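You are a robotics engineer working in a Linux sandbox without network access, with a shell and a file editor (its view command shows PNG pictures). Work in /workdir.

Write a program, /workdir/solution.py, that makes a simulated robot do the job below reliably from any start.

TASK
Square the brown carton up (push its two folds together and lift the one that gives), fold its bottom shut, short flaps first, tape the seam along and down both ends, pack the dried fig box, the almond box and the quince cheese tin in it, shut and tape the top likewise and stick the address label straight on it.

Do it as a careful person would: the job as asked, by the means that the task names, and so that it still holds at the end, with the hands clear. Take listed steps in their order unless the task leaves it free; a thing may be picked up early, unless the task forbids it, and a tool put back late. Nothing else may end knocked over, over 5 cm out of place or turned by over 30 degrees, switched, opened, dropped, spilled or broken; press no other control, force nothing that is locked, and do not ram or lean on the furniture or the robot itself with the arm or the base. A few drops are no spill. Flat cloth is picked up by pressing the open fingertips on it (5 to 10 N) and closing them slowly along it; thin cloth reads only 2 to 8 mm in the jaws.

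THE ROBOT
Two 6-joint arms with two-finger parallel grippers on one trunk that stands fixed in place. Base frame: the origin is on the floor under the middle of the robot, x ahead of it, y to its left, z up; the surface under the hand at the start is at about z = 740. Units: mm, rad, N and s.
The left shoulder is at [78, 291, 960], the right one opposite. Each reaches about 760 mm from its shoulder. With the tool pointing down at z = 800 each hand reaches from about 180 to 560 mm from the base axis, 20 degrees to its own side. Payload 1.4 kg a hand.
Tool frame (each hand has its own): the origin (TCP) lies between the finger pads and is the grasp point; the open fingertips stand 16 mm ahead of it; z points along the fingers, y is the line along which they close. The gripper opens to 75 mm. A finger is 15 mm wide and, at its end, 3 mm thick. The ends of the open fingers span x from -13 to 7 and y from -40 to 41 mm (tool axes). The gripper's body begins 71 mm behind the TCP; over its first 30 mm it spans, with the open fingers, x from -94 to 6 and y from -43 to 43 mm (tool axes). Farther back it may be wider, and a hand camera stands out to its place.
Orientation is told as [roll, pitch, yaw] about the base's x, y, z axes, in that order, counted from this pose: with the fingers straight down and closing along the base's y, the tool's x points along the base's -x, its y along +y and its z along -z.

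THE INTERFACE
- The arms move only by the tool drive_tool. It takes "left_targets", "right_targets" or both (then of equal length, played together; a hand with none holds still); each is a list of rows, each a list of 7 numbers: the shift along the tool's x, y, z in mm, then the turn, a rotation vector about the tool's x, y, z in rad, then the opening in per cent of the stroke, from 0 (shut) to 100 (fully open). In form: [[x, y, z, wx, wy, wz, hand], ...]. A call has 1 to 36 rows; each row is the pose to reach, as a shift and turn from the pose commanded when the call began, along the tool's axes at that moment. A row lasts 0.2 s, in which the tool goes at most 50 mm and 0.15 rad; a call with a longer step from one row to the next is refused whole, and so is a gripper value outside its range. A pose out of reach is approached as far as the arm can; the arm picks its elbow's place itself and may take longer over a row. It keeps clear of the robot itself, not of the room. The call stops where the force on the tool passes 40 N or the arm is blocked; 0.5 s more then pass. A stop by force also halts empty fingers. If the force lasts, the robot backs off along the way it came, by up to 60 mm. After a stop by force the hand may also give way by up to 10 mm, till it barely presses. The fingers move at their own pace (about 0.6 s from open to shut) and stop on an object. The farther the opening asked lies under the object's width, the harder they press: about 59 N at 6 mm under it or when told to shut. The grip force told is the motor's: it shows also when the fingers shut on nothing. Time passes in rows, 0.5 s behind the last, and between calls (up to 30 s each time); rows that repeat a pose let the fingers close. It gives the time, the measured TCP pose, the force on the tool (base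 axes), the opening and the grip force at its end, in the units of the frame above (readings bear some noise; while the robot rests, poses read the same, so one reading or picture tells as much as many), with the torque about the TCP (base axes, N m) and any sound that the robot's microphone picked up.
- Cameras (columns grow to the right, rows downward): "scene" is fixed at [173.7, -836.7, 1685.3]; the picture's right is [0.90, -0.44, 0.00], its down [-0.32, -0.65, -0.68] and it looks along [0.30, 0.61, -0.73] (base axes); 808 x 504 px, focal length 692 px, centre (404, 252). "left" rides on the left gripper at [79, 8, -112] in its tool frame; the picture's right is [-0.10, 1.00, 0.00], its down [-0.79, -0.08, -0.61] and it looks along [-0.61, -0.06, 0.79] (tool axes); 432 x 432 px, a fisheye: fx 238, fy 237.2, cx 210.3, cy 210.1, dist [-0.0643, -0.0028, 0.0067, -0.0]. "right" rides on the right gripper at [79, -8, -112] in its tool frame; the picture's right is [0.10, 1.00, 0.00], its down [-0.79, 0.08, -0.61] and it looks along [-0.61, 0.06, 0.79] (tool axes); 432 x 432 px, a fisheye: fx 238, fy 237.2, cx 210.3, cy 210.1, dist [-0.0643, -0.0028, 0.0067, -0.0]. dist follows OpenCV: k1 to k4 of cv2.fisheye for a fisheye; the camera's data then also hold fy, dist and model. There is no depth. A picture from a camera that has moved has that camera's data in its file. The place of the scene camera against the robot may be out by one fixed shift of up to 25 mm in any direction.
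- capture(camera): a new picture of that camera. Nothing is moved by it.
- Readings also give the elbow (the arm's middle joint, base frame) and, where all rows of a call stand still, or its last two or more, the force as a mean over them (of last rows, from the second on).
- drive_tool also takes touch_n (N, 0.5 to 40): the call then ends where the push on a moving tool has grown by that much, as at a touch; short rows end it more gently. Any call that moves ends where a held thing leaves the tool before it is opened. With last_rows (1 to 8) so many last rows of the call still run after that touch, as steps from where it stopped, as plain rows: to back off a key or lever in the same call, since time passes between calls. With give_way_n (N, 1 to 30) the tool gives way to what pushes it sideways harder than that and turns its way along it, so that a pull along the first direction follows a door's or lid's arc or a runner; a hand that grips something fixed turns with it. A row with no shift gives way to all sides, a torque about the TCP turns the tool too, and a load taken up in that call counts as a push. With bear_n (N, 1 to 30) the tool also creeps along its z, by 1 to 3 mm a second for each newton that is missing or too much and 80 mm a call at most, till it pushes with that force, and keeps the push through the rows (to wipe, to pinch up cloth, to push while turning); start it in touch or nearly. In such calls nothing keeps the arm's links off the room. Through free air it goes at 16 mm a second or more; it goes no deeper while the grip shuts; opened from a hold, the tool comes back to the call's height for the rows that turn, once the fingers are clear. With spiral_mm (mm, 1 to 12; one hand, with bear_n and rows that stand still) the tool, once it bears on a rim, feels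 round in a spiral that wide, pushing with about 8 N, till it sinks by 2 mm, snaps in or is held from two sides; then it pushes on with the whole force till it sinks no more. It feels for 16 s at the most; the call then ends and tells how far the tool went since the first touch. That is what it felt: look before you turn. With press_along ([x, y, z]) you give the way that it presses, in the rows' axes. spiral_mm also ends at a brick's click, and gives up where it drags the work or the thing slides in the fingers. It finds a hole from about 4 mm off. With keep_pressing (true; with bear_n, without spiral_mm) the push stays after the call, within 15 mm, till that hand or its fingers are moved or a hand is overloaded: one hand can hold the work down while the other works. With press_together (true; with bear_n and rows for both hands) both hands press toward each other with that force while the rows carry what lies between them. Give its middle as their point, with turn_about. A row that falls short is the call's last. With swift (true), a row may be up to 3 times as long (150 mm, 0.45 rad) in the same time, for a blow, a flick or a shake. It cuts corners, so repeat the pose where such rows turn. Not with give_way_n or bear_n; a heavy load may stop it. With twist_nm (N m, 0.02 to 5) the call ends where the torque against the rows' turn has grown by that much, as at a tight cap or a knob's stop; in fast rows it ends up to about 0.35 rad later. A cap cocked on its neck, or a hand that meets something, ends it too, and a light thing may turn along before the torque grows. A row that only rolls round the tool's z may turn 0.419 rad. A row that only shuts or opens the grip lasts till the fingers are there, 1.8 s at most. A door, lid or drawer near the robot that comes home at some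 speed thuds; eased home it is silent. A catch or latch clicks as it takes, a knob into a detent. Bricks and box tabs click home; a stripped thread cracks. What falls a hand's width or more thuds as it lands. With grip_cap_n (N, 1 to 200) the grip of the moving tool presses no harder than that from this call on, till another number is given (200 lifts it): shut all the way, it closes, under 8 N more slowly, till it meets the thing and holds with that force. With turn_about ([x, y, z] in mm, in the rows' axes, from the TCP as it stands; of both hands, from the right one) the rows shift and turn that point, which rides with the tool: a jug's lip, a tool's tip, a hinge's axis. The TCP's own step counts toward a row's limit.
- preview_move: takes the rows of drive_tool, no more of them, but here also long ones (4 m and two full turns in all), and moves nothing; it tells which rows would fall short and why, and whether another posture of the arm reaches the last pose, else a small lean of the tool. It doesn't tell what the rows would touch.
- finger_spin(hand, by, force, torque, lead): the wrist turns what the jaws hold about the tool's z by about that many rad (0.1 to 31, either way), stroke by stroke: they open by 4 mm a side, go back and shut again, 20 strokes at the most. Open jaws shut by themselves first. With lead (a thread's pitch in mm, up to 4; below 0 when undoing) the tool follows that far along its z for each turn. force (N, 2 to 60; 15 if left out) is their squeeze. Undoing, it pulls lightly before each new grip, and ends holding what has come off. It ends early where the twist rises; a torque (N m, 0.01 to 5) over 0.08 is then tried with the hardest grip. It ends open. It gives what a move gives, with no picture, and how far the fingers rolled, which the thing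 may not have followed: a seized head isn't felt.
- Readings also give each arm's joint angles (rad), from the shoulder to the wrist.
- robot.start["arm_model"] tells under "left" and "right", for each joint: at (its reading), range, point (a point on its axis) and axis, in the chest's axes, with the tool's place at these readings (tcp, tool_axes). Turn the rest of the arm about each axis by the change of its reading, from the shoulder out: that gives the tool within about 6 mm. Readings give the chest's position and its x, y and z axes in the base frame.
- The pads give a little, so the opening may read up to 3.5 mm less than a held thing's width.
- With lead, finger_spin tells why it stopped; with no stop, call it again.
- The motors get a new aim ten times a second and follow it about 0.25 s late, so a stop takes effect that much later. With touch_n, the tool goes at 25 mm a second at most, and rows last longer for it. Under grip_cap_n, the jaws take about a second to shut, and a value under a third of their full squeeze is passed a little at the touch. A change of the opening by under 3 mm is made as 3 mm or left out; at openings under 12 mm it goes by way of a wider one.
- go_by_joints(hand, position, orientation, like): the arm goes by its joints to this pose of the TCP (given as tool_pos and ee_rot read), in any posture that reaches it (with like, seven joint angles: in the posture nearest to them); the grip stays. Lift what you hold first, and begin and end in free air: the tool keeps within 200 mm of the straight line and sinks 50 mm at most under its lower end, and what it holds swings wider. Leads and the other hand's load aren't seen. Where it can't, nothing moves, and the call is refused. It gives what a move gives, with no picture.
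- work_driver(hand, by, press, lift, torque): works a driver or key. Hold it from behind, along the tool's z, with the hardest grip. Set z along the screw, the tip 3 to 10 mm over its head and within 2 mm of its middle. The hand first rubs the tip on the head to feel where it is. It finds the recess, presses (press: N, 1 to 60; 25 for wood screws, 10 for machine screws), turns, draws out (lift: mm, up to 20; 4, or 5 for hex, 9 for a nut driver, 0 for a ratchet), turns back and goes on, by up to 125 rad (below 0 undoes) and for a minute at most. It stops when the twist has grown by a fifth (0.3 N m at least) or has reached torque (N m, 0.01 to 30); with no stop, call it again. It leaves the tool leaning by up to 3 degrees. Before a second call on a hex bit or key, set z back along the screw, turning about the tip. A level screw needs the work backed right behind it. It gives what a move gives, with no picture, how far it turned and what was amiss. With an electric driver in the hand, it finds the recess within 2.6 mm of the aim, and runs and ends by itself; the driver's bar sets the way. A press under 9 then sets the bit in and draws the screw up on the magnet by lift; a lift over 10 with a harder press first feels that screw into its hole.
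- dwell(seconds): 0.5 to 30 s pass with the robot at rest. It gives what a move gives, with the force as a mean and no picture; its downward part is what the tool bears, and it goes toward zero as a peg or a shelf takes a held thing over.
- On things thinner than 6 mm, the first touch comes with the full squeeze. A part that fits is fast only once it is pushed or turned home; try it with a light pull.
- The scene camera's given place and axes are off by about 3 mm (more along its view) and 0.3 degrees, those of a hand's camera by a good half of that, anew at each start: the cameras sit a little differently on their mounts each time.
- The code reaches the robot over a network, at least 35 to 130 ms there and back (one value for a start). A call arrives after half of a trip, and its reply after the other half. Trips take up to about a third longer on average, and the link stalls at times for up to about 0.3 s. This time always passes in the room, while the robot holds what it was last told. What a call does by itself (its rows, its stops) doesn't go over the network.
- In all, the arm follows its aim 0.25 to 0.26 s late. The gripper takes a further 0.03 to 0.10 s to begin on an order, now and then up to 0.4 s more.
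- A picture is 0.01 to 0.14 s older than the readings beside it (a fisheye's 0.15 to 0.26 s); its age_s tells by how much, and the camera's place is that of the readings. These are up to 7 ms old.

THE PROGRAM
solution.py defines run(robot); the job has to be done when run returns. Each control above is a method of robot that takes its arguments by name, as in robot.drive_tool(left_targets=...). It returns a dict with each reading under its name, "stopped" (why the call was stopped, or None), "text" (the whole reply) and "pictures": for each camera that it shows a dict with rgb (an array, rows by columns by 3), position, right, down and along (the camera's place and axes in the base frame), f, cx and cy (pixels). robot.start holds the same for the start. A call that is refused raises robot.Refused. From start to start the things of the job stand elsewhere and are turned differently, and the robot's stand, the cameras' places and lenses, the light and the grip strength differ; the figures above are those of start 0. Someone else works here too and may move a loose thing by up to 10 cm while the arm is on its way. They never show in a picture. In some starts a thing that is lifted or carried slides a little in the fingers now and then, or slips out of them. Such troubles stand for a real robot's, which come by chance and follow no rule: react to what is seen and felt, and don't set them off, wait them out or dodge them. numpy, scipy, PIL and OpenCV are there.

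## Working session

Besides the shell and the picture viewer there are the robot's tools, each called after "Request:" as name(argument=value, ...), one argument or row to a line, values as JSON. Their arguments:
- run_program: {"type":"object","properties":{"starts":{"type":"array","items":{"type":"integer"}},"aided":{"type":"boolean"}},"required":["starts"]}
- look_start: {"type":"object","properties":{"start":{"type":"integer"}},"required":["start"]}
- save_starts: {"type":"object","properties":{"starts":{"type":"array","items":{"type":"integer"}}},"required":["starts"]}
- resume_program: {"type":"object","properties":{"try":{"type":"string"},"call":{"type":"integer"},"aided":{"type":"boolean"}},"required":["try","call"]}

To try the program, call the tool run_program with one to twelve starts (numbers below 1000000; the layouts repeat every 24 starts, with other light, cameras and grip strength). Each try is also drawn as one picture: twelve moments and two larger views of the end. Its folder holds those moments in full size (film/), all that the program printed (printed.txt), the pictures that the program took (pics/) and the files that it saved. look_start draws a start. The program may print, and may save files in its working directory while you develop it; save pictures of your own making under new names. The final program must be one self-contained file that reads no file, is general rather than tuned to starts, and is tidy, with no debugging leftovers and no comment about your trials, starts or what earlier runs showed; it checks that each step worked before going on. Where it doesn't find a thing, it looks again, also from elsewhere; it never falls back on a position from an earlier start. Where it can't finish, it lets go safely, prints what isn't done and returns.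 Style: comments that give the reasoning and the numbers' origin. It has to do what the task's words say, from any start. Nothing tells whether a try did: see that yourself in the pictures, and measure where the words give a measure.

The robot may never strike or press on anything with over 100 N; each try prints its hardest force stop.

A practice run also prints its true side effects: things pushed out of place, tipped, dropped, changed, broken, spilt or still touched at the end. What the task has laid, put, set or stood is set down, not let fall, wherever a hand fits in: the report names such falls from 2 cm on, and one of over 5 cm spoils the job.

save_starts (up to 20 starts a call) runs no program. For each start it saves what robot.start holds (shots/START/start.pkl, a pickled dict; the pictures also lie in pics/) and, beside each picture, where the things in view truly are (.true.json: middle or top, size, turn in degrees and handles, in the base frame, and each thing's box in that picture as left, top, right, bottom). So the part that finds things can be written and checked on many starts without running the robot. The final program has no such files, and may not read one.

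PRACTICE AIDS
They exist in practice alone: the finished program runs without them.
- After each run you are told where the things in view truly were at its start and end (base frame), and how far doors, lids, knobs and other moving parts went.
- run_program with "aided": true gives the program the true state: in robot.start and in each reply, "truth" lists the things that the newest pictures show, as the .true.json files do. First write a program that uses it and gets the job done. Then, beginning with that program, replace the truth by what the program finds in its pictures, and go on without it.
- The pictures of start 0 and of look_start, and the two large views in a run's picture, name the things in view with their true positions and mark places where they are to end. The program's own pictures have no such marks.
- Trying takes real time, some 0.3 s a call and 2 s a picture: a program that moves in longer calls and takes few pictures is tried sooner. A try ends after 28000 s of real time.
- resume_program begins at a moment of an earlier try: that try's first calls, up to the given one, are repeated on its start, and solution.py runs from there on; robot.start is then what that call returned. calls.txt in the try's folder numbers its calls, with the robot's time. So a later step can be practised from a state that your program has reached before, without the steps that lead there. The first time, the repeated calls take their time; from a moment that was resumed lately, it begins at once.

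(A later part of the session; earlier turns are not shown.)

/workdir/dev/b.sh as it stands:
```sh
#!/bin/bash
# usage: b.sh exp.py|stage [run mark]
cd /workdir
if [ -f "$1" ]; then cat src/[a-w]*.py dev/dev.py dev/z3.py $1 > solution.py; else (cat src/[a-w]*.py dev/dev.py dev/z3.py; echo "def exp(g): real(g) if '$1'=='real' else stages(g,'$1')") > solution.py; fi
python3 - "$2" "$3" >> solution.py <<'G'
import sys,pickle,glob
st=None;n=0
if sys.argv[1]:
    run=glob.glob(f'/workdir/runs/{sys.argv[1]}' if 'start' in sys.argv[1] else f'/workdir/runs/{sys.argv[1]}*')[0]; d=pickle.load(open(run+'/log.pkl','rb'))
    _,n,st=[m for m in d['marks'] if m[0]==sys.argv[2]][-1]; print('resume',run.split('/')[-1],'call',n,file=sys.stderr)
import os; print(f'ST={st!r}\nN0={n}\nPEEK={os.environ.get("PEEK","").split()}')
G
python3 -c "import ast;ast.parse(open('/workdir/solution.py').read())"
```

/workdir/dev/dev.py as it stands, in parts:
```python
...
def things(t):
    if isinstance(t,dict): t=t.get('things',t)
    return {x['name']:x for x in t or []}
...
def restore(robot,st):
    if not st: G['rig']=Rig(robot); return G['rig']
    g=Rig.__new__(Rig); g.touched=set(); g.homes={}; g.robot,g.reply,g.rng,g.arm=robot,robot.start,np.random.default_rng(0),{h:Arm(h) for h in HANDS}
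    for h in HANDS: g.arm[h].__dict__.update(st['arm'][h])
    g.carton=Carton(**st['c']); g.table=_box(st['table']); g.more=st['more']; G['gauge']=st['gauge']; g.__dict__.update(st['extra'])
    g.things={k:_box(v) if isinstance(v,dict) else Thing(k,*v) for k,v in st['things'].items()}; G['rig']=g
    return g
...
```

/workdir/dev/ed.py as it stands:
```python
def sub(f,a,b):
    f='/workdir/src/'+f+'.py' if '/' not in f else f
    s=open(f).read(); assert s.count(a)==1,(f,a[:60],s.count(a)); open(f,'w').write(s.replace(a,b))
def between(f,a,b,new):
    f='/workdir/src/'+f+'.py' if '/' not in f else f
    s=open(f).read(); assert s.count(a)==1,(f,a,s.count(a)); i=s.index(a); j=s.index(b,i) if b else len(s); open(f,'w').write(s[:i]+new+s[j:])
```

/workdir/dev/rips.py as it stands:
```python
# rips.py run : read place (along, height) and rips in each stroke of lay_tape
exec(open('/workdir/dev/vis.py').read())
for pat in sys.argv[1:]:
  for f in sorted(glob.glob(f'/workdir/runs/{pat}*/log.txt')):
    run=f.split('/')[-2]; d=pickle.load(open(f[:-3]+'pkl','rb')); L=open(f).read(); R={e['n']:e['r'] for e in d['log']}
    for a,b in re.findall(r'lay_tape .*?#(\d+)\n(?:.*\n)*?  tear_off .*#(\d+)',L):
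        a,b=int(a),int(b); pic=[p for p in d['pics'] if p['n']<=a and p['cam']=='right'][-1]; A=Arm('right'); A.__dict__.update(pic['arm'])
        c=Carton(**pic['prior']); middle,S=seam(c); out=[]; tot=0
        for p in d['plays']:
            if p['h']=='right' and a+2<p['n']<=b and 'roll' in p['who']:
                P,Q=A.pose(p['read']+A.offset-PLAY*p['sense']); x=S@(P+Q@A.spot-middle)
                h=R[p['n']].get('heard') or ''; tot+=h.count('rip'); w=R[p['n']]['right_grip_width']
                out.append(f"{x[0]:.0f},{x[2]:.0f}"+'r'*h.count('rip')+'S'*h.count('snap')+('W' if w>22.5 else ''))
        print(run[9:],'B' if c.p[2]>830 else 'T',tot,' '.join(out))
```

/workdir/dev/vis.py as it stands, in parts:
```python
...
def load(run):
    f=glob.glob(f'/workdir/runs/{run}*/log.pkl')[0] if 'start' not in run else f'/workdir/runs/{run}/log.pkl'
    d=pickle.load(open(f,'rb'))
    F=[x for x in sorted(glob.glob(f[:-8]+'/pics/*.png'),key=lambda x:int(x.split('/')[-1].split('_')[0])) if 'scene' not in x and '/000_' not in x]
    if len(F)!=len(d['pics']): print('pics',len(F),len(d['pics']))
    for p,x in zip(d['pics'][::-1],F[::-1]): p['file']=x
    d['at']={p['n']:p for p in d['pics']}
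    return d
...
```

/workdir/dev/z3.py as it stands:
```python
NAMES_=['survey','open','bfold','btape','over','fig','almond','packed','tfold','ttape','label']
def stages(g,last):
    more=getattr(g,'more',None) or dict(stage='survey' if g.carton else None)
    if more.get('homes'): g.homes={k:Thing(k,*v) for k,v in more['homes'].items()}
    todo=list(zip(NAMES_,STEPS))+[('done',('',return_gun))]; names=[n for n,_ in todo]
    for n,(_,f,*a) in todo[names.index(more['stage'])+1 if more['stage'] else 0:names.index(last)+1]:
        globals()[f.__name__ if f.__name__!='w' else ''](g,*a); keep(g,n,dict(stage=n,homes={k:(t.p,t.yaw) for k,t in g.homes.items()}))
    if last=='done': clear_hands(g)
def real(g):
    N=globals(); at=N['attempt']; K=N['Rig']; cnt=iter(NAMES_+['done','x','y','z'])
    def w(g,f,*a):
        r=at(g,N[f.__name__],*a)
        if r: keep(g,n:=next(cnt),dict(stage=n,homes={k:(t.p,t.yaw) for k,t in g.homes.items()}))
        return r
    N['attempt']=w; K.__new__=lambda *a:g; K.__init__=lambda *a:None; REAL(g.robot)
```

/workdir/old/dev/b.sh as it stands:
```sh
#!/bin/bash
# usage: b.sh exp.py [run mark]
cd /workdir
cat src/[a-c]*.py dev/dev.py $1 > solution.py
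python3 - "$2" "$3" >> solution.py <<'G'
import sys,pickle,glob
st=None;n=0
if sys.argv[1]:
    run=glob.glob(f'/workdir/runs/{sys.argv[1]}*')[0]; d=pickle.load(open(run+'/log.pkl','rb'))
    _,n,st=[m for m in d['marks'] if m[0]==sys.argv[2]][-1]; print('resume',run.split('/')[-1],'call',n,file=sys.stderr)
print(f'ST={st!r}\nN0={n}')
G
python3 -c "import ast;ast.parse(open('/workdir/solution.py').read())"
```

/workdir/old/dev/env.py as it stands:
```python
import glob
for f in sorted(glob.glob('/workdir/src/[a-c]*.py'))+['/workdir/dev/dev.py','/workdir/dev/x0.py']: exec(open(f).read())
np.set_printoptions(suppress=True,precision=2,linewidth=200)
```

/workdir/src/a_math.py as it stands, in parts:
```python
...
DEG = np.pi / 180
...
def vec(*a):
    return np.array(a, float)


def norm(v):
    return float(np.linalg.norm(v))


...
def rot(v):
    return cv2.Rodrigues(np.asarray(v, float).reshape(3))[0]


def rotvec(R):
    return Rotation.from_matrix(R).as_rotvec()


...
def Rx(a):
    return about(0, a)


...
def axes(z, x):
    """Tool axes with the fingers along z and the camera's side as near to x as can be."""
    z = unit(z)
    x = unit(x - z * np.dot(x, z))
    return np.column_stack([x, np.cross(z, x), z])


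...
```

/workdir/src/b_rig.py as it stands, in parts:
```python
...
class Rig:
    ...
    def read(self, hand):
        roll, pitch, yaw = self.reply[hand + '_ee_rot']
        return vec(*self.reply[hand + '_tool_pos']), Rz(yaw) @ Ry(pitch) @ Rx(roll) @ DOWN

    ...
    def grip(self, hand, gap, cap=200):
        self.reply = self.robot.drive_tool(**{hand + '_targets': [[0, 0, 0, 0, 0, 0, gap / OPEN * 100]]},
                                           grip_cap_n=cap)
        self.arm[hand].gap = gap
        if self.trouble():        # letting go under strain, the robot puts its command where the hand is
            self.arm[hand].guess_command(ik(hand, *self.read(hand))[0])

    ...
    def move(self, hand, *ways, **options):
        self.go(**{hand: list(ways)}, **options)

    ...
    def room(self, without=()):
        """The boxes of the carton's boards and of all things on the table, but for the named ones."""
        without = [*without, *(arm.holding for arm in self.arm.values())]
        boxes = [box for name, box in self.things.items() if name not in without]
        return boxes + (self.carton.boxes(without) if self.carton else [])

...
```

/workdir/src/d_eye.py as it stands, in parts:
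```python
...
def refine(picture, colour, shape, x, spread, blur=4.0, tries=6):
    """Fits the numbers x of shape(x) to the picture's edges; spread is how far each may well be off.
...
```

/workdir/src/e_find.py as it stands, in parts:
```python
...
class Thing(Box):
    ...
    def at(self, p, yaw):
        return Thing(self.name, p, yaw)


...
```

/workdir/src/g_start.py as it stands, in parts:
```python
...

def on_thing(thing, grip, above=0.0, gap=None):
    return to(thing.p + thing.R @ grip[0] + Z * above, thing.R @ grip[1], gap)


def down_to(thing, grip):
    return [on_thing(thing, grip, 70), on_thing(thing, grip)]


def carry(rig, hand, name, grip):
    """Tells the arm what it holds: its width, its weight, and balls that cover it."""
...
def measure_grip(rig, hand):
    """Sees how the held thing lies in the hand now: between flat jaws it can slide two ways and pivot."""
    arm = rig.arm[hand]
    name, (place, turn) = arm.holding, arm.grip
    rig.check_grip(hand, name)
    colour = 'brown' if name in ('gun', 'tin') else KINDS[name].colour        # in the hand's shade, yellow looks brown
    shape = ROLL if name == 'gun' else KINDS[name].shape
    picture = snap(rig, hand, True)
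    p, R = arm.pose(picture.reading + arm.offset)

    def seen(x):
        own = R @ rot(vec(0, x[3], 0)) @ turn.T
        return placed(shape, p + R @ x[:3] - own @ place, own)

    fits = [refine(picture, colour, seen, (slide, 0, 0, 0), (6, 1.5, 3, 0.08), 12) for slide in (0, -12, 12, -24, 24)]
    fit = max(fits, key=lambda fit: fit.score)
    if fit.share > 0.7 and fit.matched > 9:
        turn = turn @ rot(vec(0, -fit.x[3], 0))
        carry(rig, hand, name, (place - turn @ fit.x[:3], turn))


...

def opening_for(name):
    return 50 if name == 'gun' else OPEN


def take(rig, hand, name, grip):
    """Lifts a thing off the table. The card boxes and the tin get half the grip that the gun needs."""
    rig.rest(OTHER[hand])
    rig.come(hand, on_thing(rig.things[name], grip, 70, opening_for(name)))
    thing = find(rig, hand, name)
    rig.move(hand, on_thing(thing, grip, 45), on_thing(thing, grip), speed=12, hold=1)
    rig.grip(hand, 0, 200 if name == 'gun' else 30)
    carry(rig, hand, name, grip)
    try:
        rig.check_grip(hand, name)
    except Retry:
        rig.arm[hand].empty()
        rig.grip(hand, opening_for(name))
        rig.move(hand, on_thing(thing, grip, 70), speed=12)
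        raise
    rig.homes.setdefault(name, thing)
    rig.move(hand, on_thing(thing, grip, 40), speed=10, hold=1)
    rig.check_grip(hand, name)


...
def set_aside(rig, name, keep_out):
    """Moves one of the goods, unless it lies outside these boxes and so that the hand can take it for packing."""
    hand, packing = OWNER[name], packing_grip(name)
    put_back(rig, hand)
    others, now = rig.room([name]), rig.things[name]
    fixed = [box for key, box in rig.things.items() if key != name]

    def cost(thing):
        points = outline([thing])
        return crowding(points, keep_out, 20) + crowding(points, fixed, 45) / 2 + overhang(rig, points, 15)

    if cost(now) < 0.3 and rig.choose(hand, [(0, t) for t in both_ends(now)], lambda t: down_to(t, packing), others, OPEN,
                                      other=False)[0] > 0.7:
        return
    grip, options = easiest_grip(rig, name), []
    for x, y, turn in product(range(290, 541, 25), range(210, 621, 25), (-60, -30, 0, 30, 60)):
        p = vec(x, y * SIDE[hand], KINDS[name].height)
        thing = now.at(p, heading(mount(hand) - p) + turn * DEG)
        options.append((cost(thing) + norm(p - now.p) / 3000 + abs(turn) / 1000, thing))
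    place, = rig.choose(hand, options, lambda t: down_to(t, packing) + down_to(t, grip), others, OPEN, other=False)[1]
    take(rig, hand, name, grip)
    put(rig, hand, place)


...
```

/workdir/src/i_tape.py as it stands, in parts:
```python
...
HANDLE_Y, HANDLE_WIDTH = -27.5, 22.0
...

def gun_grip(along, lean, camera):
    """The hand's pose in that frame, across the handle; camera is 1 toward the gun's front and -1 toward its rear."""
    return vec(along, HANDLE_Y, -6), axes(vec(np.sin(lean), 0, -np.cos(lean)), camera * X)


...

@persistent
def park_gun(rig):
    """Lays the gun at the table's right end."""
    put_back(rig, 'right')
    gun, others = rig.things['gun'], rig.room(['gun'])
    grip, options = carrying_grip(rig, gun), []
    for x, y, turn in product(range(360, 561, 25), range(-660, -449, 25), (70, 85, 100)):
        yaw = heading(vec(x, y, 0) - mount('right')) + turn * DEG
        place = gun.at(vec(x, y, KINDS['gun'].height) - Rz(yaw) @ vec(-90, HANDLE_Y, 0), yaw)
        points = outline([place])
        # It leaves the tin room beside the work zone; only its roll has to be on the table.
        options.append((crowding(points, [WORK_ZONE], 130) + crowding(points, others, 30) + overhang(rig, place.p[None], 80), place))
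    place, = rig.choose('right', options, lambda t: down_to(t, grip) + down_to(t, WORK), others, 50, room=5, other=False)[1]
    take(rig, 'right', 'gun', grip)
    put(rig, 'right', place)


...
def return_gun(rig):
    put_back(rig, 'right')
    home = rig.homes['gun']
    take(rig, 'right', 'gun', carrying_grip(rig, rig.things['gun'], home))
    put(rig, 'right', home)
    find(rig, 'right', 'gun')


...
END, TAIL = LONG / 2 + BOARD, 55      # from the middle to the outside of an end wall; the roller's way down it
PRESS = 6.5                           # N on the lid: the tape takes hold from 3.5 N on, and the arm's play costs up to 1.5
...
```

View /workdir/v/s.png

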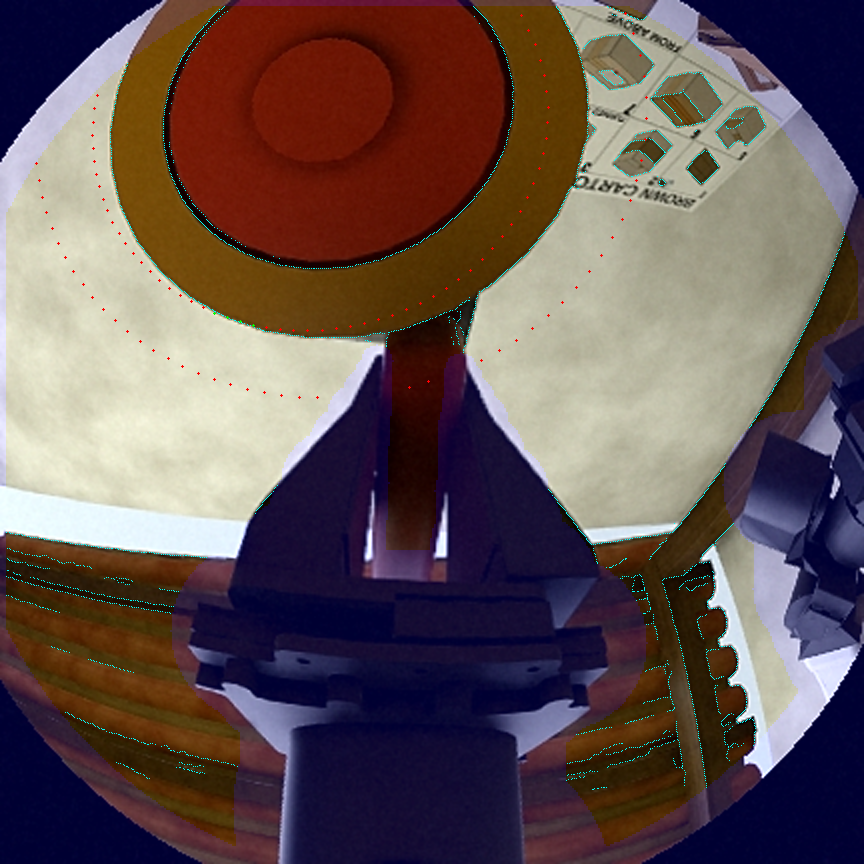

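```bash
cd /workdir && export OMP_NUM_THREADS=1 && cat > /tmp/e.py <<'E'
exec(open('dev/ed.py').read())
between('g_start',"    fits = [refine(picture, colour, seen,","def opening_for",'''    for pivots in ((0,), (-0.17, 0.17, -0.34, 0.34)):
        fit = max((refine(picture, colour, seen, (slide, 0, 0, pivot), (6, 1.5, 3, 0.08), 12)
                   for slide, pivot in product((0, -12, 12, -24, 24), pivots)), key=lambda fit: fit.score)
        if fit.share > 0.7 and fit.matched > 9:
            turn = turn @ rot(vec(0, -fit.x[3], 0))
            return carry(rig, hand, name, (place - turn @ fit.x[:3], turn))


def has_slid(arm, grip):
    """Whether the held thing lies more than 12 mm or 14 degrees off this grip; the long gun may only pivot by 7."""
    limit = 7 * DEG if arm.holding == 'gun' else 14 * DEG
    return arm.holding and (norm(arm.grip[0] - grip[0]) > 12 or norm(rotvec(arm.grip[1] @ grip[1].T)) > limit)


''')
sub('g_start',"def on_thing(",'''def aligned(grip):
    """The grip once the thing is off the table, where the flat jaws turn it parallel to themselves."""
    return grip[0], axes(grip[1][:, 2] * (1, 0, 1), grip[1][:, 0] * (1, 0, 1))


def on_thing(''')
sub('g_start',"""    rig.grip(hand, 0, 200 if name == 'gun' else 30)
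    carry(rig, hand, name, grip)
""","""    rig.grip(hand, 0, 200 if name == 'gun' else 30)
    carry(rig, hand, name, aligned(grip))
""")
sub('g_start',"    rig.move(hand, on_thing(thing, grip, 40), speed=10, hold=1)\n    rig.check_grip","    rig.move(hand, on_thing(thing, grip, 40), speed=10, hold=1)\n    rig.check_grip")
sub('g_start',"lambda t: down_to(t, packing) + down_to(t, grip), others","lambda t: down_to(t, packing) + down_to(t, aligned(grip)), others")
between('i_tape',"def gun_grip(","@persistent\ndef park_gun",'''def gun_grip(along, lean, camera, tilt=0.0):
    """The hand's pose in that frame, across the handle; camera is 1 toward the gun's front and -1 toward its rear.

    A hand that is tilted about the handle grips higher, so that its lower finger stays off the table.
    """
    return vec(along, HANDLE_Y, 30 * abs(tilt) - 6), Rx(tilt) @ axes(vec(np.sin(lean), 0, -np.cos(lean)), camera * X)


# The wrist only rolls far enough for taping with its camera toward the gun's front, and only reaches a gun that
# points away from the robot with the camera toward its rear. So the gun is parked crosswise and taken anew there.
WORK = gun_grip(-80, -12 * DEG, 1)        # about the grip for taping


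def carrying_grip(rig, *places):
    """The grip nearest to the gun's weight that reaches it where it lies, and at these places."""
    holds = [((-95 - along) / 100 + lean / 150, along, lean * DEG, -1) for along, lean in product((-95, -110, -125), range(0, 41, 8))]
    options = [(cost + abs(tilt) / 40, gun_grip(*hold, tilt * DEG))
               for (cost, *hold), tilt in product(holds + [(0.2, -80, -12 * DEG, 1)], (0, -8, 8, -16, 16))]
    plan = lambda grip: down_to(rig.things['gun'], grip) + [way for place in places for way in down_to(place, aligned(grip))]
    return rig.choose('right', options, plan, rig.room(['gun']), 50, room=5, other=False)[1][0]


''')
sub('i_tape',"carrying_grip(rig, gun), []","carrying_grip(rig), []")
sub('i_tape',"lambda t: down_to(t, grip) + down_to(t, WORK), others","lambda t: down_to(t, aligned(grip)) + down_to(t, WORK), others")
sub('i_tape',"carrying_grip(rig, rig.things['gun'], home)","carrying_grip(rig, home)")
E
python3 /tmp/e.py; cat > /tmp/r.py <<'E'
exec(open('/workdir/dev/vis.py').read())
d=pickle.load(open('/workdir/runs/087_start91/log.pkl','rb')); st=pickle.loads([m for m in d['marks'] if m[0]=='bfold'][0][2])
class Rb: start={}
g=restore(Rb,st); gun=g.things['gun']
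ch=g.choose
def choose(*a,**k):
    r=ch(*a,**k); choose.last=r[0]; return r
g.choose=choose
for yaw in (10,35,56,80,110):
  print(yaw)
  for y in (-520,-560,-600,-640):
    row=[]
    for x in (380,420,470,520,570,620):
        g.things['gun']=gun.at(vec(x,y,gun.p[2]),yaw*DEG); t0=time.time(); gr=carrying_grip(g)
        row.append(f'{max(choose.last,-1):5.2f} {gr[0][0]:4.0f} t{np.arcsin(gr[1][1,2])/DEG:3.0f}')
    print('  ',y,' | '.join(row),round(time.time()-t0,2))
E
cat dev/env.py; python3 /tmp/r.py
```

```text
import glob
for f in sorted(glob.glob('/workdir/src/[a-w]*.py'))+['/workdir/dev/dev.py']: exec(open(f).read())
np.set_printoptions(suppress=True,precision=2,linewidth=200)
10
   -520  1.00  -95 t  0 |  1.00  -95 t  0 |  1.00  -95 t  0 |  1.00  -95 t  0 |  1.00  -95 t  0 |  1.00  -95 t  0 0.01
   -560  1.00  -95 t  0 |  1.00  -95 t  0 |  1.00  -95 t  0 |  1.00  -95 t  0 |  1.00  -95 t  0 |  1.00  -95 t  0 0.01
   -600  1.00  -95 t  0 |  1.00  -95 t  0 |  1.00  -95 t  0 |  1.00  -95 t  0 |  1.00  -95 t  0 |  1.00  -95 t  0 0.01
   -640  1.00  -95 t  0 |  1.00  -95 t  0 |  1.00  -95 t  0 |  1.00  -95 t  0 |  1.00  -95 t  0 |  1.00  -95 t -6 0.01
35
   -520  1.00  -95 t  0 |  1.00  -95 t  0 |  1.00  -95 t  0 |  1.00  -95 t  0 |  1.00  -95 t  0 |  1.00  -95 t -6 0.01
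   -560  1.00  -95 t  0 |  1.00  -95 t  0 |  1.00  -95 t  0 |  1.00  -95 t -8 |  1.00  -95 t -7 |  0.96  -95 t-14 0.02
   -600  1.00  -95 t  0 |  1.00  -95 t  0 |  1.00  -95 t  0 |  1.00  -95 t -7 |  1.00  -95 t-15 | -1.00  -95 t  0 0.02
   -640  1.00  -95 t  0 |  1.00  -95 t -8 |  0.96  -95 t -8 |  1.00  -95 t-15 | -1.00  -95 t  0 | -1.00  -95 t  0 0.02
56
   -520  1.00  -95 t  0 |  1.00  -95 t  0 |  1.00  -95 t  0 |  1.00  -95 t -8 |  1.00  -95 t-16 | -1.00  -95 t  0 0.02
   -560  1.00  -95 t  0 |  1.00  -95 t  0 |  1.00  -95 t -8 |  1.00  -95 t-16 | -1.00  -95 t  0 | -1.00  -95 t  0 0.02
   -600  1.00  -95 t  0 |  1.00  -95 t  0 |  1.00  -95 t -8 |  0.54  -95 t-16 | -1.00  -95 t  0 | -1.00  -95 t  0 0.02
   -640  1.00  -95 t  0 |  1.00  -95 t -8 |  1.00  -95 t-16 | -1.00  -95 t  0 | -1.00  -95 t  0 | -1.00  -95 t  0 0.02
80
   -520  1.00  -80 t  0 |  1.00  -80 t  0 |  0.96  -95 t  0 |  1.00  -95 t-16 | -1.00  -95 t  0 | -1.00  -95 t  0 0.02
   -560  1.00  -80 t  0 |  1.00  -80 t  0 |  1.00  -80 t-16 |  0.51  -95 t-16 | -1.00  -95 t  0 | -1.00  -95 t  0 0.02
   -600  1.00  -80 t  0 |  1.00  -80 t -8 |  0.49  -80 t-16 | -1.00  -95 t  0 | -1.00  -95 t  0 | -1.00  -95 t  0 0.02
   -640  1.00  -80 t-16 |  0.83  -80 t-16 | -1.00  -95 t  0 | -1.00  -95 t  0 | -1.00  -95 t  0 | -1.00  -95 t  0 0.02
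110
   -520  1.00  -80 t  0 |  1.00  -80 t  0 |  1.00  -80 t-16 | -1.00  -95 t  0 | -1.00  -95 t  0 | -1.00  -95 t  0 0.02
   -560  1.00  -80 t  0 |  1.00  -80 t -8 | -1.00  -95 t  0 | -1.00  -95 t  0 | -1.00  -95 t  0 | -1.00  -95 t  0 0.02
   -600  1.00  -80 t -8 | -1.00  -95 t  0 | -1.00  -95 t  0 | -1.00  -95 t  0 | -1.00  -95 t  0 | -1.00  -95 t  0 0.02
   -640 -1.00  -95 t  0 | -1.00  -95 t  0 | -1.00  -95 t  0 | -1.00  -95 t  0 | -1.00  -95 t  0 | -1.00  -95 t  0 0.02
```

```bash
cd /workdir && export OMP_NUM_THREADS=1 && sed -i 's/(0, -8, 8, -16, 16))\]/(0, -8, 8, -16, 16, -24, 24))]/' src/i_tape.py && dev/b.sh done && (python3 dev/fake.py -q 6 > /tmp/f6.txt 2>&1 & python3 dev/fake.py -q 19 > /tmp/f19.txt 2>&1; wait); tail -n 3 /tmp/f6.txt /tmp/f19.txt | cut -c1-150; dev/b.sh real
```

```text
==> /tmp/f6.txt <==
  File "<string>", line 2332, in seal
  File "<string>", line 2830, in w
TypeError: <lambda>() takes 1 positional argument but 2 were given

==> /tmp/f19.txt <==
  File "<string>", line 2332, in seal
  File "<string>", line 2830, in w
TypeError: <lambda>() takes 1 positional argument but 2 were given
```

```bash
cd /workdir && export OMP_NUM_THREADS=1 && grep -n "taped" dev/fake.py dev/dev.py dev/z3.py | cut -c1-200
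```

```text
dev/fake.py:47:ns.update(snap=lambda *a:None,carton_in=lambda p,c,*a:_F(c),carton_near=lambda p,c,*a:_F(c),find=_find,search=lambda g,h,n,p:g.things[n],measure_grip=lambda *a:None,swing=lambda s,w:s[0
dev/dev.py:243:TRACED='tear_off pull_out survey park_gun set_aside take put drag taped square stand_up shift_open crease overbend bend_long hold_shut hold_beside tape lay_tape tumble pack lay_label pr
```

```bash
cd /workdir && export OMP_NUM_THREADS=1 && sed -i -E "47s/taped=lambda ([a-z]+):/taped=lambda \1,*a:/" dev/fake.py && grep -o "taped=lambda[^:]*:" dev/fake.py; dev/b.sh done && (python3 dev/fake.py -q 6 > /tmp/f6.txt 2>&1 & python3 dev/fake.py -q 19 > /tmp/f19.txt 2>&1; wait); tail -n 3 /tmp/f6.txt /tmp/f19.txt | cut -c1-150; dev/b.sh real
```

```text
taped=lambda g,*a:
==> /tmp/f6.txt <==
  put right gun@[ 552 -447]10 t=1420 #571
== mark done call 577 t=1429 cpu 37
sim 1431 cpu 36

==> /tmp/f19.txt <==
  put right gun@[ 580 -400]9 t=1440 #575
== mark done call 581 t=1449 cpu 41
sim 1451 cpu 40
```

Request:
run_program(
  starts=[78,91,96,97,98,100,101,103,104,105,109,110],
  aided=true,
)

```text
start 78: the program ran to its end; ended at 1015 s after 458 calls; force stops 0; side effects: parcel figs is still touched; picture: runs/088_start78/film.png
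truly, at the start (base frame, mm): dried fig box middle [353.0, 113.0, 758.0], turned -84.0 degrees; brown carton inside top [440.0, -55.0, 818.0], turned -90.0 degrees; almond box middle [417.0, 288.0, 757.0], turned -80.0 degrees; quince cheese tin middle [385.0, -385.0, 762.0], turned -90.0 degrees; address label middle [595.0, 200.0, 815.0], turned -90.0 degrees; brown carton back bottom flap middle [396.0, -205.0, 751.0], turned to 0.0 degrees (shut 90.0, open 0.0); brown carton front bottom flap middle [396.0, -55.0, 742.0], turned to 0.0 degrees (shut 90.0, open 0.0); brown carton left bottom flap middle [400.0, -25.0, 748.0], turned to 0.0 degrees (shut 90.0, open 0.0); brown carton right bottom flap middle [400.0, -235.0, 744.0], turned to -0.0 degrees (shut 90.0, open 0.0); brown carton back wall middle [490.0, -205.0, 751.0], turned to 178.0 degrees (shut 90.0, open 0.0); brown carton left wall middle [490.0, -25.0, 748.0], turned to 2.0 degrees (shut 90.0, open 0.0); brown carton right wall middle [490.0, -235.0, 744.0], turned to 2.0 degrees (shut 90.0, open 0.0); brown carton back top flap middle [584.0, -205.0, 751.0], turned to 0.0 degrees (shut 90.0, open 0.0); brown carton left top flap middle [580.0, -25.0, 748.0], turned to 0.0 degrees (shut 90.0, open 0.0); brown carton front top flap middle [584.0, -55.0, 742.0], turned to 0.0 degrees (shut 90.0, open 0.0); brown carton right top flap middle [580.0, -235.0, 744.0], turned to -0.0 degrees (shut 90.0, open 0.0)
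truly, at the end (base frame, mm): brown carton middle [499.0, 6.0, 797.0], turned -104.0 degrees; dried fig box middle [325.0, 329.0, 973.0], turned -2.0 degrees; almond box middle [417.0, 288.0, 757.0], turned -80.0 degrees; quince cheese tin middle [360.0, -459.0, 762.0], turned 62.0 degrees; address label middle [595.0, 200.0, 815.0], turned -90.0 degrees; red tape gun middle [516.0, -462.0, 769.0], turned 9.0 degrees; brown carton left top flap middle [449.0, 126.0, 888.0], turned to -0.0 degrees (shut 90.0, open 0.0); brown carton back top flap middle [349.0, 39.0, 892.0], turned to 0.8 degrees (shut 90.0, open 0.0); brown carton left wall middle [449.0, 127.0, 798.0], turned to 88.3 degrees (shut 90.0, open 0.0); brown carton back wall middle [348.0, 39.0, 798.0], turned to 91.7 degrees (shut 90.0, open 0.0); brown carton right top flap middle [398.0, -81.0, 888.0], turned to 0.0 degrees (shut 90.0, open 0.0); brown carton front top flap middle [498.0, 6.0, 891.0], turned to 0.7 degrees (shut 90.0, open 0.0); brown carton right wall middle [398.0, -81.0, 798.0], turned to 88.3 degrees (shut 90.0, open 0.0); brown carton back bottom flap middle [385.0, 30.0, 742.0], turned to 89.8 degrees (shut 90.0, open 0.0); label feeder middle [621.0, 200.0, 777.0], turned -90.0 degrees
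truly, parts that move: brown carton back bottom flap turns from 90 (shut) to 0 (open) degrees: 0 at the start, -15 to 90.3 on the way, 89.8 at the end; brown carton front bottom flap turns from 90 (shut) to 0 (open) degrees: 0 at the start, -1.4 to 90.3 on the way, 90.2 at the end; brown carton left bottom flap turns from 90 (shut) to 0 (open) degrees: 0 at the start, 0 to 156.4 on the way, 92 at the end; brown carton right bottom flap turns from 90 (shut) to 0 (open) degrees: -0 at the start, -0 to 154.4 on the way, 89.9 at the end; brown carton back wall turns from 90 (shut) to 0 (open) degrees: 178 at the start, 45.8 to 178 on the way, 91.7 at the end; brown carton left wall turns from 90 (shut) to 0 (open) degrees: 2 at the start, 2 to 134.2 on the way, 88.3 at the end; brown carton right wall turns from 90 (shut) to 0 (open) degrees: 2 at the start, 2 to 134.2 on the way, 88.3 at the end; brown carton back top flap turns from 90 (shut) to 0 (open) degrees: 0 at the start, -0.9 to 2.9 on the way, 0.8 at the end

start 91: the program ran to its end; ended at 1906 s after 886 calls; force stops 0; side effects: none; picture: runs/088_start91/film.png
truly, at the start (base frame, mm): dried fig box middle [418.0, 212.0, 758.0], turned 166.0 degrees; brown carton inside top [445.0, 37.0, 818.0], turned -107.0 degrees; almond box middle [383.0, 415.0, 757.0], turned -108.0 degrees; quince cheese tin middle [392.0, -241.0, 762.0], turned -82.0 degrees; address label middle [575.0, 280.0, 815.0], turned -104.0 degrees; brown carton back bottom flap middle [358.0, -93.0, 751.0], turned to 0.0 degrees (shut 90.0, open 0.0); brown carton right bottom flap middle [353.0, -122.0, 744.0], turned to -0.0 degrees (shut 90.0, open 0.0); brown carton back wall middle [447.0, -121.0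, 751.0], turned to 178.0 degrees (shut 90.0, open 0.0); brown carton right wall middle [438.0, -150.0, 744.0], turned to 2.0 degrees (shut 90.0, open 0.0); brown carton left bottom flap middle [416.0, 78.0, 748.0], turned to 0.0 degrees (shut 90.0, open 0.0); brown carton front bottom flap middle [403.0, 50.0, 742.0], turned to 0.0 degrees (shut 90.0, open 0.0); brown carton back top flap middle [537.0, -149.0, 751.0], turned to 0.0 degrees (shut 90.0, open 0.0); brown carton right top flap middle [524.0, -176.0, 744.0], turned to -0.0 degrees (shut 90.0, open 0.0); brown carton left wall middle [502.0, 51.0, 748.0], turned to 2.0 degrees (shut 90.0, open 0.0); label feeder middle [601.0, 273.0, 777.0], turned -104.0 degrees; brown carton front top flap middle [582.0, -6.0, 742.0], turned to 0.0 degrees (shut 90.0, open 0.0)
truly, at the end (base frame, mm): brown carton middle [551.0, -100.0, 797.0], turned -86.0 degrees; address label middle [508.0, -99.0, 855.0], turned -177.0 degrees; brown carton right top flap middle [477.0, -177.0, 849.0], turned to 90.6 degrees (shut 90.0, open 0.0); brown carton right wall middle [481.0, -215.0, 797.0], turned to 87.4 degrees (shut 90.0, open 0.0); brown carton back top flap middle [436.0, -114.0, 853.0], turned to 90.1 degrees (shut 90.0, open 0.0); brown carton back wall middle [398.0, -117.0, 797.0], turned to 92.6 degrees (shut 90.0, open 0.0); brown carton front top flap middle [513.0, -103.0, 853.0], turned to 90.2 degrees (shut 90.0, open 0.0); red tape gun middle [562.0, -377.0, 769.0], turned 24.0 degrees; brown carton left top flap middle [472.0, -40.0, 848.0], turned to 91.3 degrees (shut 90.0, open 0.0); label feeder middle [601.0, 273.0, 777.0], turned -104.0 degrees; brown carton left wall middle [468.0, -2.0, 797.0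], turned to 87.4 degrees (shut 90.0, open 0.0)
truly, parts that move: brown carton back bottom flap turns from 90 (shut) to 0 (open) degrees: 0 at the start, -19.2 to 90.4 on the way, 90 at the end; brown carton right bottom flap turns from 90 (shut) to 0 (open) degrees: -0 at the start, -0 to 155.3 on the way, 89.7 at the end; brown carton back wall turns from 90 (shut) to 0 (open) degrees: 178 at the start, 45 to 178 on the way, 92.6 at the end; brown carton right wall turns from 90 (shut) to 0 (open) degrees: 2 at the start, 2 to 135 on the way, 87.4 at the end; brown carton left bottom flap turns from 90 (shut) to 0 (open) degrees: 0 at the start, -0.1 to 153.8 on the way, 89.7 at the end; brown carton front bottom flap turns from 90 (shut) to 0 (open) degrees: 0 at the start, -1.9 to 90.4 on the way, 90 at the end; brown carton back top flap turns from 90 (shut) to 0 (open) degrees: 0 at the start, -0.5 to 90.3 on the way, 90.1 at the end; brown carton right top flap turns from 90 (shut) to 0 (open) degrees: -0 at the start, -0.2 to 149.4 on the way, 90.6 at the end

start 96: the program ran to its end; ended at 1795 s after 786 calls; force stops 0; side effects: none; picture: runs/088_start96/film.png
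truly, at the start (base frame, mm): dried fig box middle [366.0, 179.0, 758.0], turned -112.0 degrees; brown carton inside top [440.0, -5.0, 818.0], turned -90.0 degrees; almond box middle [435.0, 340.0, 757.0], turned -50.0 degrees; quince cheese tin middle [385.0, -335.0, 762.0], turned -90.0 degrees; address label middle [595.0, 250.0, 815.0], turned -90.0 degrees; brown carton back bottom flap middle [396.0, -155.0, 751.0], turned to 0.0 degrees (shut 90.0, open 0.0); brown carton front bottom flap middle [396.0, -5.0, 742.0], turned to 0.0 degrees (shut 90.0, open 0.0); brown carton right bottom flap middle [400.0, -185.0, 744.0], turned to -0.0 degrees (shut 90.0, open 0.0); brown carton left bottom flap middle [400.0, 25.0, 748.0], turned to 0.0 degrees (shut 90.0, open 0.0); brown carton back wall middle [490.0, -155.0, 751.0], turned to 178.0 degrees (shut 90.0, open 0.0); brown carton right wall middle [490.0, -185.0, 744.0], turned to 2.0 degrees (shut 90.0, open 0.0); brown carton left wall middle [490.0, 25.0, 748.0], turned to 2.0 degrees (shut 90.0, open 0.0); brown carton back top flap middle [584.0, -155.0, 751.0], turned to 0.0 degrees (shut 90.0, open 0.0); label feeder middle [621.0, 250.0, 777.0], turned -90.0 degrees; brown carton right top flap middle [580.0, -185.0, 744.0], turned to -0.0 degrees (shut 90.0, open 0.0); brown carton front top flap middle [584.0, -5.0, 742.0], turned to 0.0 degrees (shut 90.0, open 0.0)
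truly, at the end (base frame, mm): brown carton middle [538.0, -93.0, 797.0], turned -87.0 degrees; dried fig box middle [506.0, -114.0, 764.0], turned 95.0 degrees; almond box middle [448.0, -157.0, 764.0], turned -88.0 degrees; address label middle [492.0, -97.0, 855.0], turned -177.0 degrees; brown carton right top flap middle [465.0, -187.0, 816.0], turned to 149.7 degrees (shut 90.0, open 0.0); brown carton right wall middle [467.0, -207.0, 797.0], turned to 87.8 degrees (shut 90.0, open 0.0); brown carton back top flap middle [423.0, -105.0, 853.0], turned to 90.6 degrees (shut 90.0, open 0.0); brown carton back wall middle [385.0, -107.0, 797.0], turned to 92.2 degrees (shut 90.0, open 0.0); red tape gun middle [513.0, -414.0, 769.0], turned 9.0 degrees; brown carton right bottom flap middle [463.0, -169.0, 745.0], turned to 89.7 degrees (shut 90.0, open 0.0); brown carton front top flap middle [500.0, -95.0, 853.0], turned to 90.5 degrees (shut 90.0, open 0.0); brown carton left top flap middle [459.0, -31.0, 846.0], turned to 95.0 degrees (shut 90.0, open 0.0); label feeder middle [621.0, 250.0, 777.0], turned -90.0 degrees
truly, parts that move: brown carton back bottom flap turns from 90 (shut) to 0 (open) degrees: 0 at the start, -14.8 to 90.4 on the way, 90 at the end; brown carton front bottom flap turns from 90 (shut) to 0 (open) degrees: 0 at the start, -1.6 to 90.5 on the way, 90 at the end; brown carton right bottom flap turns from 90 (shut) to 0 (open) degrees: -0 at the start, -0 to 151.1 on the way, 89.7 at the end; brown carton left bottom flap turns from 90 (shut) to 0 (open) degrees: 0 at the start, -1.5 to 155.6 on the way, 89.7 at the end; brown carton back wall turns from 90 (shut) to 0 (open) degrees: 178 at the start, 45.8 to 178 on the way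, 92.2 at the end; brown carton right wall turns from 90 (shut) to 0 (open) degrees: 2 at the start, 2 to 134.2 on the way, 87.8 at the end; brown carton left wall turns from 90 (shut) to 0 (open) degrees: 2 at the start, 2 to 134.2 on the way, 87.8 at the end; brown carton back top flap turns from 90 (shut) to 0 (open) degrees: 0 at the start, -0.2 to 91.2 on the way, 90.6 at the end

start 97: the program ran to its end; ended at 1800 s after 805 calls; force stops 0; side effects: none; picture: runs/088_start97/film.png
truly, at the start (base frame, mm): dried fig box middle [284.0, 257.0, 758.0], turned 46.0 degrees; brown carton inside top [341.0, -16.0, 818.0], turned -80.0 degrees; almond box middle [437.0, 194.0, 757.0], turned 87.0 degrees; quince cheese tin middle [252.0, -309.0, 762.0], turned -75.0 degrees; address label middle [530.0, 266.0, 815.0], turned -76.0 degrees; brown carton back bottom flap middle [324.0, -171.0, 751.0], turned to 0.0 degrees (shut 90.0, open 0.0); brown carton front bottom flap middle [297.0, -23.0, 742.0], turned to 0.0 degrees (shut 90.0, open 0.0); brown carton back wall middle [416.0, -155.0, 751.0], turned to 178.0 degrees (shut 90.0, open 0.0); brown carton right bottom flap middle [333.0, -200.0, 744.0], turned to -0.0 degrees (shut 90.0, open 0.0); brown carton left bottom flap middle [296.0, 7.0, 748.0], turned to 0.0 degrees (shut 90.0, open 0.0); brown carton right wall middle [421.0, -184.0, 744.0], turned to 2.0 degrees (shut 90.0, open 0.0); brown carton left wall middle [385.0, 23.0, 748.0], turned to 2.0 degrees (shut 90.0, open 0.0); brown carton back top flap middle [508.0, -138.0, 751.0], turned to 0.0 degrees (shut 90.0, open 0.0); brown carton front top flap middle [482.0, 9.0, 742.0], turned to 0.0 degrees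 (shut 90.0, open 0.0); brown carton right top flap middle [510.0, -169.0, 744.0], turned to -0.0 degrees (shut 90.0, open 0.0); brown carton left top flap middle [473.0, 38.0, 748.0], turned to 0.0 degrees (shut 90.0, open 0.0)
truly, at the end (base frame, mm): brown carton middle [553.0, -106.0, 797.0], turned -88.0 degrees; address label middle [507.0, -110.0, 855.0], turned -179.0 degrees; brown carton right top flap middle [477.0, -180.0, 849.0], turned to 90.6 degrees (shut 90.0, open 0.0); red tape gun middle [452.0, -353.0, 769.0], turned 25.0 degrees; brown carton right wall middle [479.0, -218.0, 797.0], turned to 87.7 degrees (shut 90.0, open 0.0); brown carton back top flap middle [438.0, -115.0, 853.0], turned to 90.2 degrees (shut 90.0, open 0.0); brown carton back wall middle [399.0, -116.0, 797.0], turned to 92.3 degrees (shut 90.0, open 0.0); label feeder middle [555.0, 273.0, 777.0], turned -76.0 degrees; brown carton front top flap middle [515.0, -107.0, 853.0], turned to 90.2 degrees (shut 90.0, open 0.0); brown carton left top flap middle [475.0, -42.0, 847.0], turned to 93.9 degrees (shut 90.0, open 0.0); brown carton left wall middle [473.0, -4.0, 797.0], turned to 87.7 degrees (shut 90.0, open 0.0)
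truly, parts that move: brown carton back bottom flap turns from 90 (shut) to 0 (open) degrees: 0 at the start, -19.3 to 90.4 on the way, 90 at the end; brown carton front bottom flap turns from 90 (shut) to 0 (open) degrees: 0 at the start, -1.9 to 90.6 on the way, 90 at the end; brown carton back wall turns from 90 (shut) to 0 (open) degrees: 178 at the start, 46.2 to 178 on the way, 92.3 at the end; brown carton right bottom flap turns from 90 (shut) to 0 (open) degrees: -0 at the start, -0.1 to 152.9 on the way, 89.7 at the end; brown carton left bottom flap turns from 90 (shut) to 0 (open) degrees: 0 at the start, 0 to 158.2 on the way, 89.7 at the end; brown carton right wall turns from 90 (shut) to 0 (open) degrees: 2 at the start, 2 to 133.8 on the way, 87.7 at the end; brown carton left wall turns from 90 (shut) to 0 (open) degrees: 2 at the start, 2 to 133.8 on the way, 87.7 at the end; brown carton back top flap turns from 90 (shut) to 0 (open) degrees: 0 at the start, -1.7 to 90.4 on the way, 90.2 at the end

start 98: the program ran to its end; ended at 1759 s after 800 calls; force stops 0; side effects: none; picture: runs/088_start98/film.png
truly, at the start (base frame, mm): brown carton middle [409.0, -38.0, 742.0], turned -28.0 degrees; dried fig box middle [366.0, 202.0, 758.0], turned -120.0 degrees; brown carton inside top [386.0, -81.0, 818.0], turned -28.0 degrees; almond box middle [463.0, 255.0, 757.0], turned 82.0 degrees; quince cheese tin middle [413.0, -243.0, 762.0], turned -103.0 degrees; address label middle [550.0, 263.0, 815.0], turned -94.0 degrees; brown carton left bottom flap middle [340.0, -102.0, 748.0], turned to 0.0 degrees (shut 90.0, open 0.0); brown carton front bottom flap middle [365.0, -120.0, 742.0], turned to 0.0 degrees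 (shut 90.0, open 0.0); brown carton left wall middle [383.0, -23.0, 748.0], turned to 2.0 degrees (shut 90.0, open 0.0); brown carton back bottom flap middle [496.0, -192.0, 751.0], turned to 0.0 degrees (shut 90.0, open 0.0); brown carton left top flap middle [426.0, 56.0, 748.0], turned to 0.0 degrees (shut 90.0, open 0.0); brown carton right bottom flap middle [525.0, -203.0, 744.0], turned to -0.0 degrees (shut 90.0, open 0.0); brown carton back wall middle [541.0, -109.0, 751.0], turned to 178.0 degrees (shut 90.0, open 0.0); brown carton front top flap middle [454.0, 45.0, 742.0], turned to 0.0 degrees (shut 90.0, open 0.0); brown carton back top flap middle [586.0, -27.0, 751.0], turned to 0.0 degrees (shut 90.0, open 0.0); red tape gun middle [482.0, -405.0, 769.0], turned 10.0 degrees
truly, at the end (base frame, mm): brown carton middle [523.0, -109.0, 797.0], turned -86.0 degrees; address label middle [476.0, -115.0, 855.0], turned -176.0 degrees; brown carton right top flap middle [450.0, -185.0, 849.0], turned to 90.8 degrees (shut 90.0, open 0.0); brown carton right wall middle [453.0, -223.0, 797.0], turned to 88.0 degrees (shut 90.0, open 0.0); brown carton back top flap middle [408.0, -121.0, 853.0], turned to 90.2 degrees (shut 90.0, open 0.0); brown carton back wall middle [370.0, -124.0, 797.0], turned to 92.0 degrees (shut 90.0, open 0.0); red tape gun middle [486.0, -403.0, 769.0], turned 10.0 degrees; brown carton front top flap middle [485.0, -111.0, 853.0], turned to 90.2 degrees (shut 90.0, open 0.0); brown carton left top flap middle [443.0, -48.0, 846.0], turned to 94.5 degrees (shut 90.0, open 0.0); label feeder middle [576.0, 261.0, 777.0], turned -94.0 degrees; brown carton left wall middle [440.0, -10.0, 797.0], turned to 88.0 degrees (shut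 90.0, open 0.0)
truly, parts that move: brown carton left bottom flap turns from 90 (shut) to 0 (open) degrees: 0 at the start, -0.4 to 161.1 on the way, 89.7 at the end; brown carton front bottom flap turns from 90 (shut) to 0 (open) degrees: 0 at the start, -1.4 to 90.6 on the way, 90 at the end; brown carton left wall turns from 90 (shut) to 0 (open) degrees: 2 at the start, 2 to 135 on the way, 88 at the end; brown carton back bottom flap turns from 90 (shut) to 0 (open) degrees: 0 at the start, -14.6 to 90.5 on the way, 90 at the end; brown carton left top flap turns from 90 (shut) to 0 (open) degrees: 0 at the start, -2.3 to 156 on the way, 94.5 at the end; brown carton right bottom flap turns from 90 (shut) to 0 (open) degrees: -0 at the start, -0 to 156.1 on the way, 89.7 at the end; brown carton back wall turns from 90 (shut) to 0 (open) degrees: 178 at the start, 45 to 178 on the way, 92 at the end; brown carton front top flap turns from 90 (shut) to 0 (open) degrees: 0 at the start, -2 to 90.4 on the way, 90.2 at the end

start 100: the program ran to its end; ended at 1834 s after 817 calls; force stops 0; side effects: none; picture: runs/088_start100/film.png
truly, at the start (base frame, mm): dried fig box middle [434.0, 231.0, 758.0], turned 115.0 degrees; brown carton inside top [345.0, 7.0, 818.0], turned -105.0 degrees; almond box middle [365.0, 349.0, 757.0], turned 23.0 degrees; quince cheese tin middle [297.0, -309.0, 762.0], turned -113.0 degrees; address label middle [571.0, 267.0, 815.0], turned -70.0 degrees; brown carton back wall middle [355.0, -151.0, 751.0], turned to 178.0 degrees (shut 90.0, open 0.0); brown carton back bottom flap middle [264.0, -127.0, 751.0], turned to 0.0 degrees (shut 90.0, open 0.0); brown carton right wall middle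 [347.0, -180.0, 744.0], turned to 2.0 degrees (shut 90.0, open 0.0); brown carton right bottom flap middle [260.0, -157.0, 744.0], turned to -0.0 degrees (shut 90.0, open 0.0); brown carton back top flap middle [446.0, -175.0, 751.0], turned to 0.0 degrees (shut 90.0, open 0.0); brown carton front bottom flap middle [302.0, 18.0, 742.0], turned to 0.0 degrees (shut 90.0, open 0.0); brown carton right top flap middle [434.0, -203.0, 744.0], turned to -0.0 degrees (shut 90.0, open 0.0); brown carton left wall middle [401.0, 23.0, 748.0], turned to 2.0 degrees (shut 90.0, open 0.0); brown carton left bottom flap middle [314.0, 46.0, 748.0], turned to 0.0 degrees (shut 90.0, open 0.0); brown carton front top flap middle [484.0, -30.0, 742.0], turned to 0.0 degrees (shut 90.0, open 0.0); brown carton left top flap middle [488.0, 1.0, 748.0], turned to 0.0 degrees (shut 90.0, open 0.0)
truly, at the end (base frame, mm): brown carton middle [546.0, -88.0, 797.0], turned -84.0 degrees; address label middle [502.0, -90.0, 855.0], turned -174.0 degrees; brown carton right top flap middle [477.0, -168.0, 848.0], turned to 92.4 degrees (shut 90.0, open 0.0); brown carton right wall middle [482.0, -205.0, 797.0], turned to 87.6 degrees (shut 90.0, open 0.0); brown carton back top flap middle [432.0, -106.0, 853.0], turned to 90.2 degrees (shut 90.0, open 0.0); brown carton back wall middle [394.0, -111.0, 797.0], turned to 92.4 degrees (shut 90.0, open 0.0); red tape gun middle [503.0, -376.0, 769.0], turned -4.0 degrees; brown carton front top flap middle [508.0, -92.0, 853.0], turned to 90.2 degrees (shut 90.0, open 0.0); brown carton left top flap middle [464.0, -31.0, 847.0], turned to 93.1 degrees (shut 90.0, open 0.0); label feeder middle [596.0, 276.0, 777.0], turned -70.0 degrees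; brown carton left wall middle [458.0, 7.0, 797.0], turned to 87.6 degrees (shut 90.0, open 0.0)
truly, parts that move: brown carton back wall turns from 90 (shut) to 0 (open) degrees: 178 at the start, 45.4 to 178 on the way, 92.4 at the end; brown carton back bottom flap turns from 90 (shut) to 0 (open) degrees: 0 at the start, -19.2 to 90.4 on the way, 90 at the end; brown carton right wall turns from 90 (shut) to 0 (open) degrees: 2 at the start, 2 to 134.6 on the way, 87.6 at the end; brown carton right bottom flap turns from 90 (shut) to 0 (open) degrees: -0 at the start, -0 to 153.7 on the way, 89.7 at the end; brown carton back top flap turns from 90 (shut) to 0 (open) degrees: 0 at the start, -0.1 to 90.4 on the way, 90.2 at the end; brown carton front bottom flap turns from 90 (shut) to 0 (open) degrees: 0 at the start, -1.6 to 90.5 on the way, 90 at the end; brown carton right top flap turns from 90 (shut) to 0 (open) degrees: -0 at the start, -0 to 152.5 on the way, 92.4 at the end; brown carton left wall turns from 90 (shut) to 0 (open) degrees: 2 at the start, 2 to 134.6 on the way, 87.6 at the end

start 101: the program ran to its end; ended at 1850 s after 821 calls; force stops 0; side effects: none; picture: runs/088_start101/film.png
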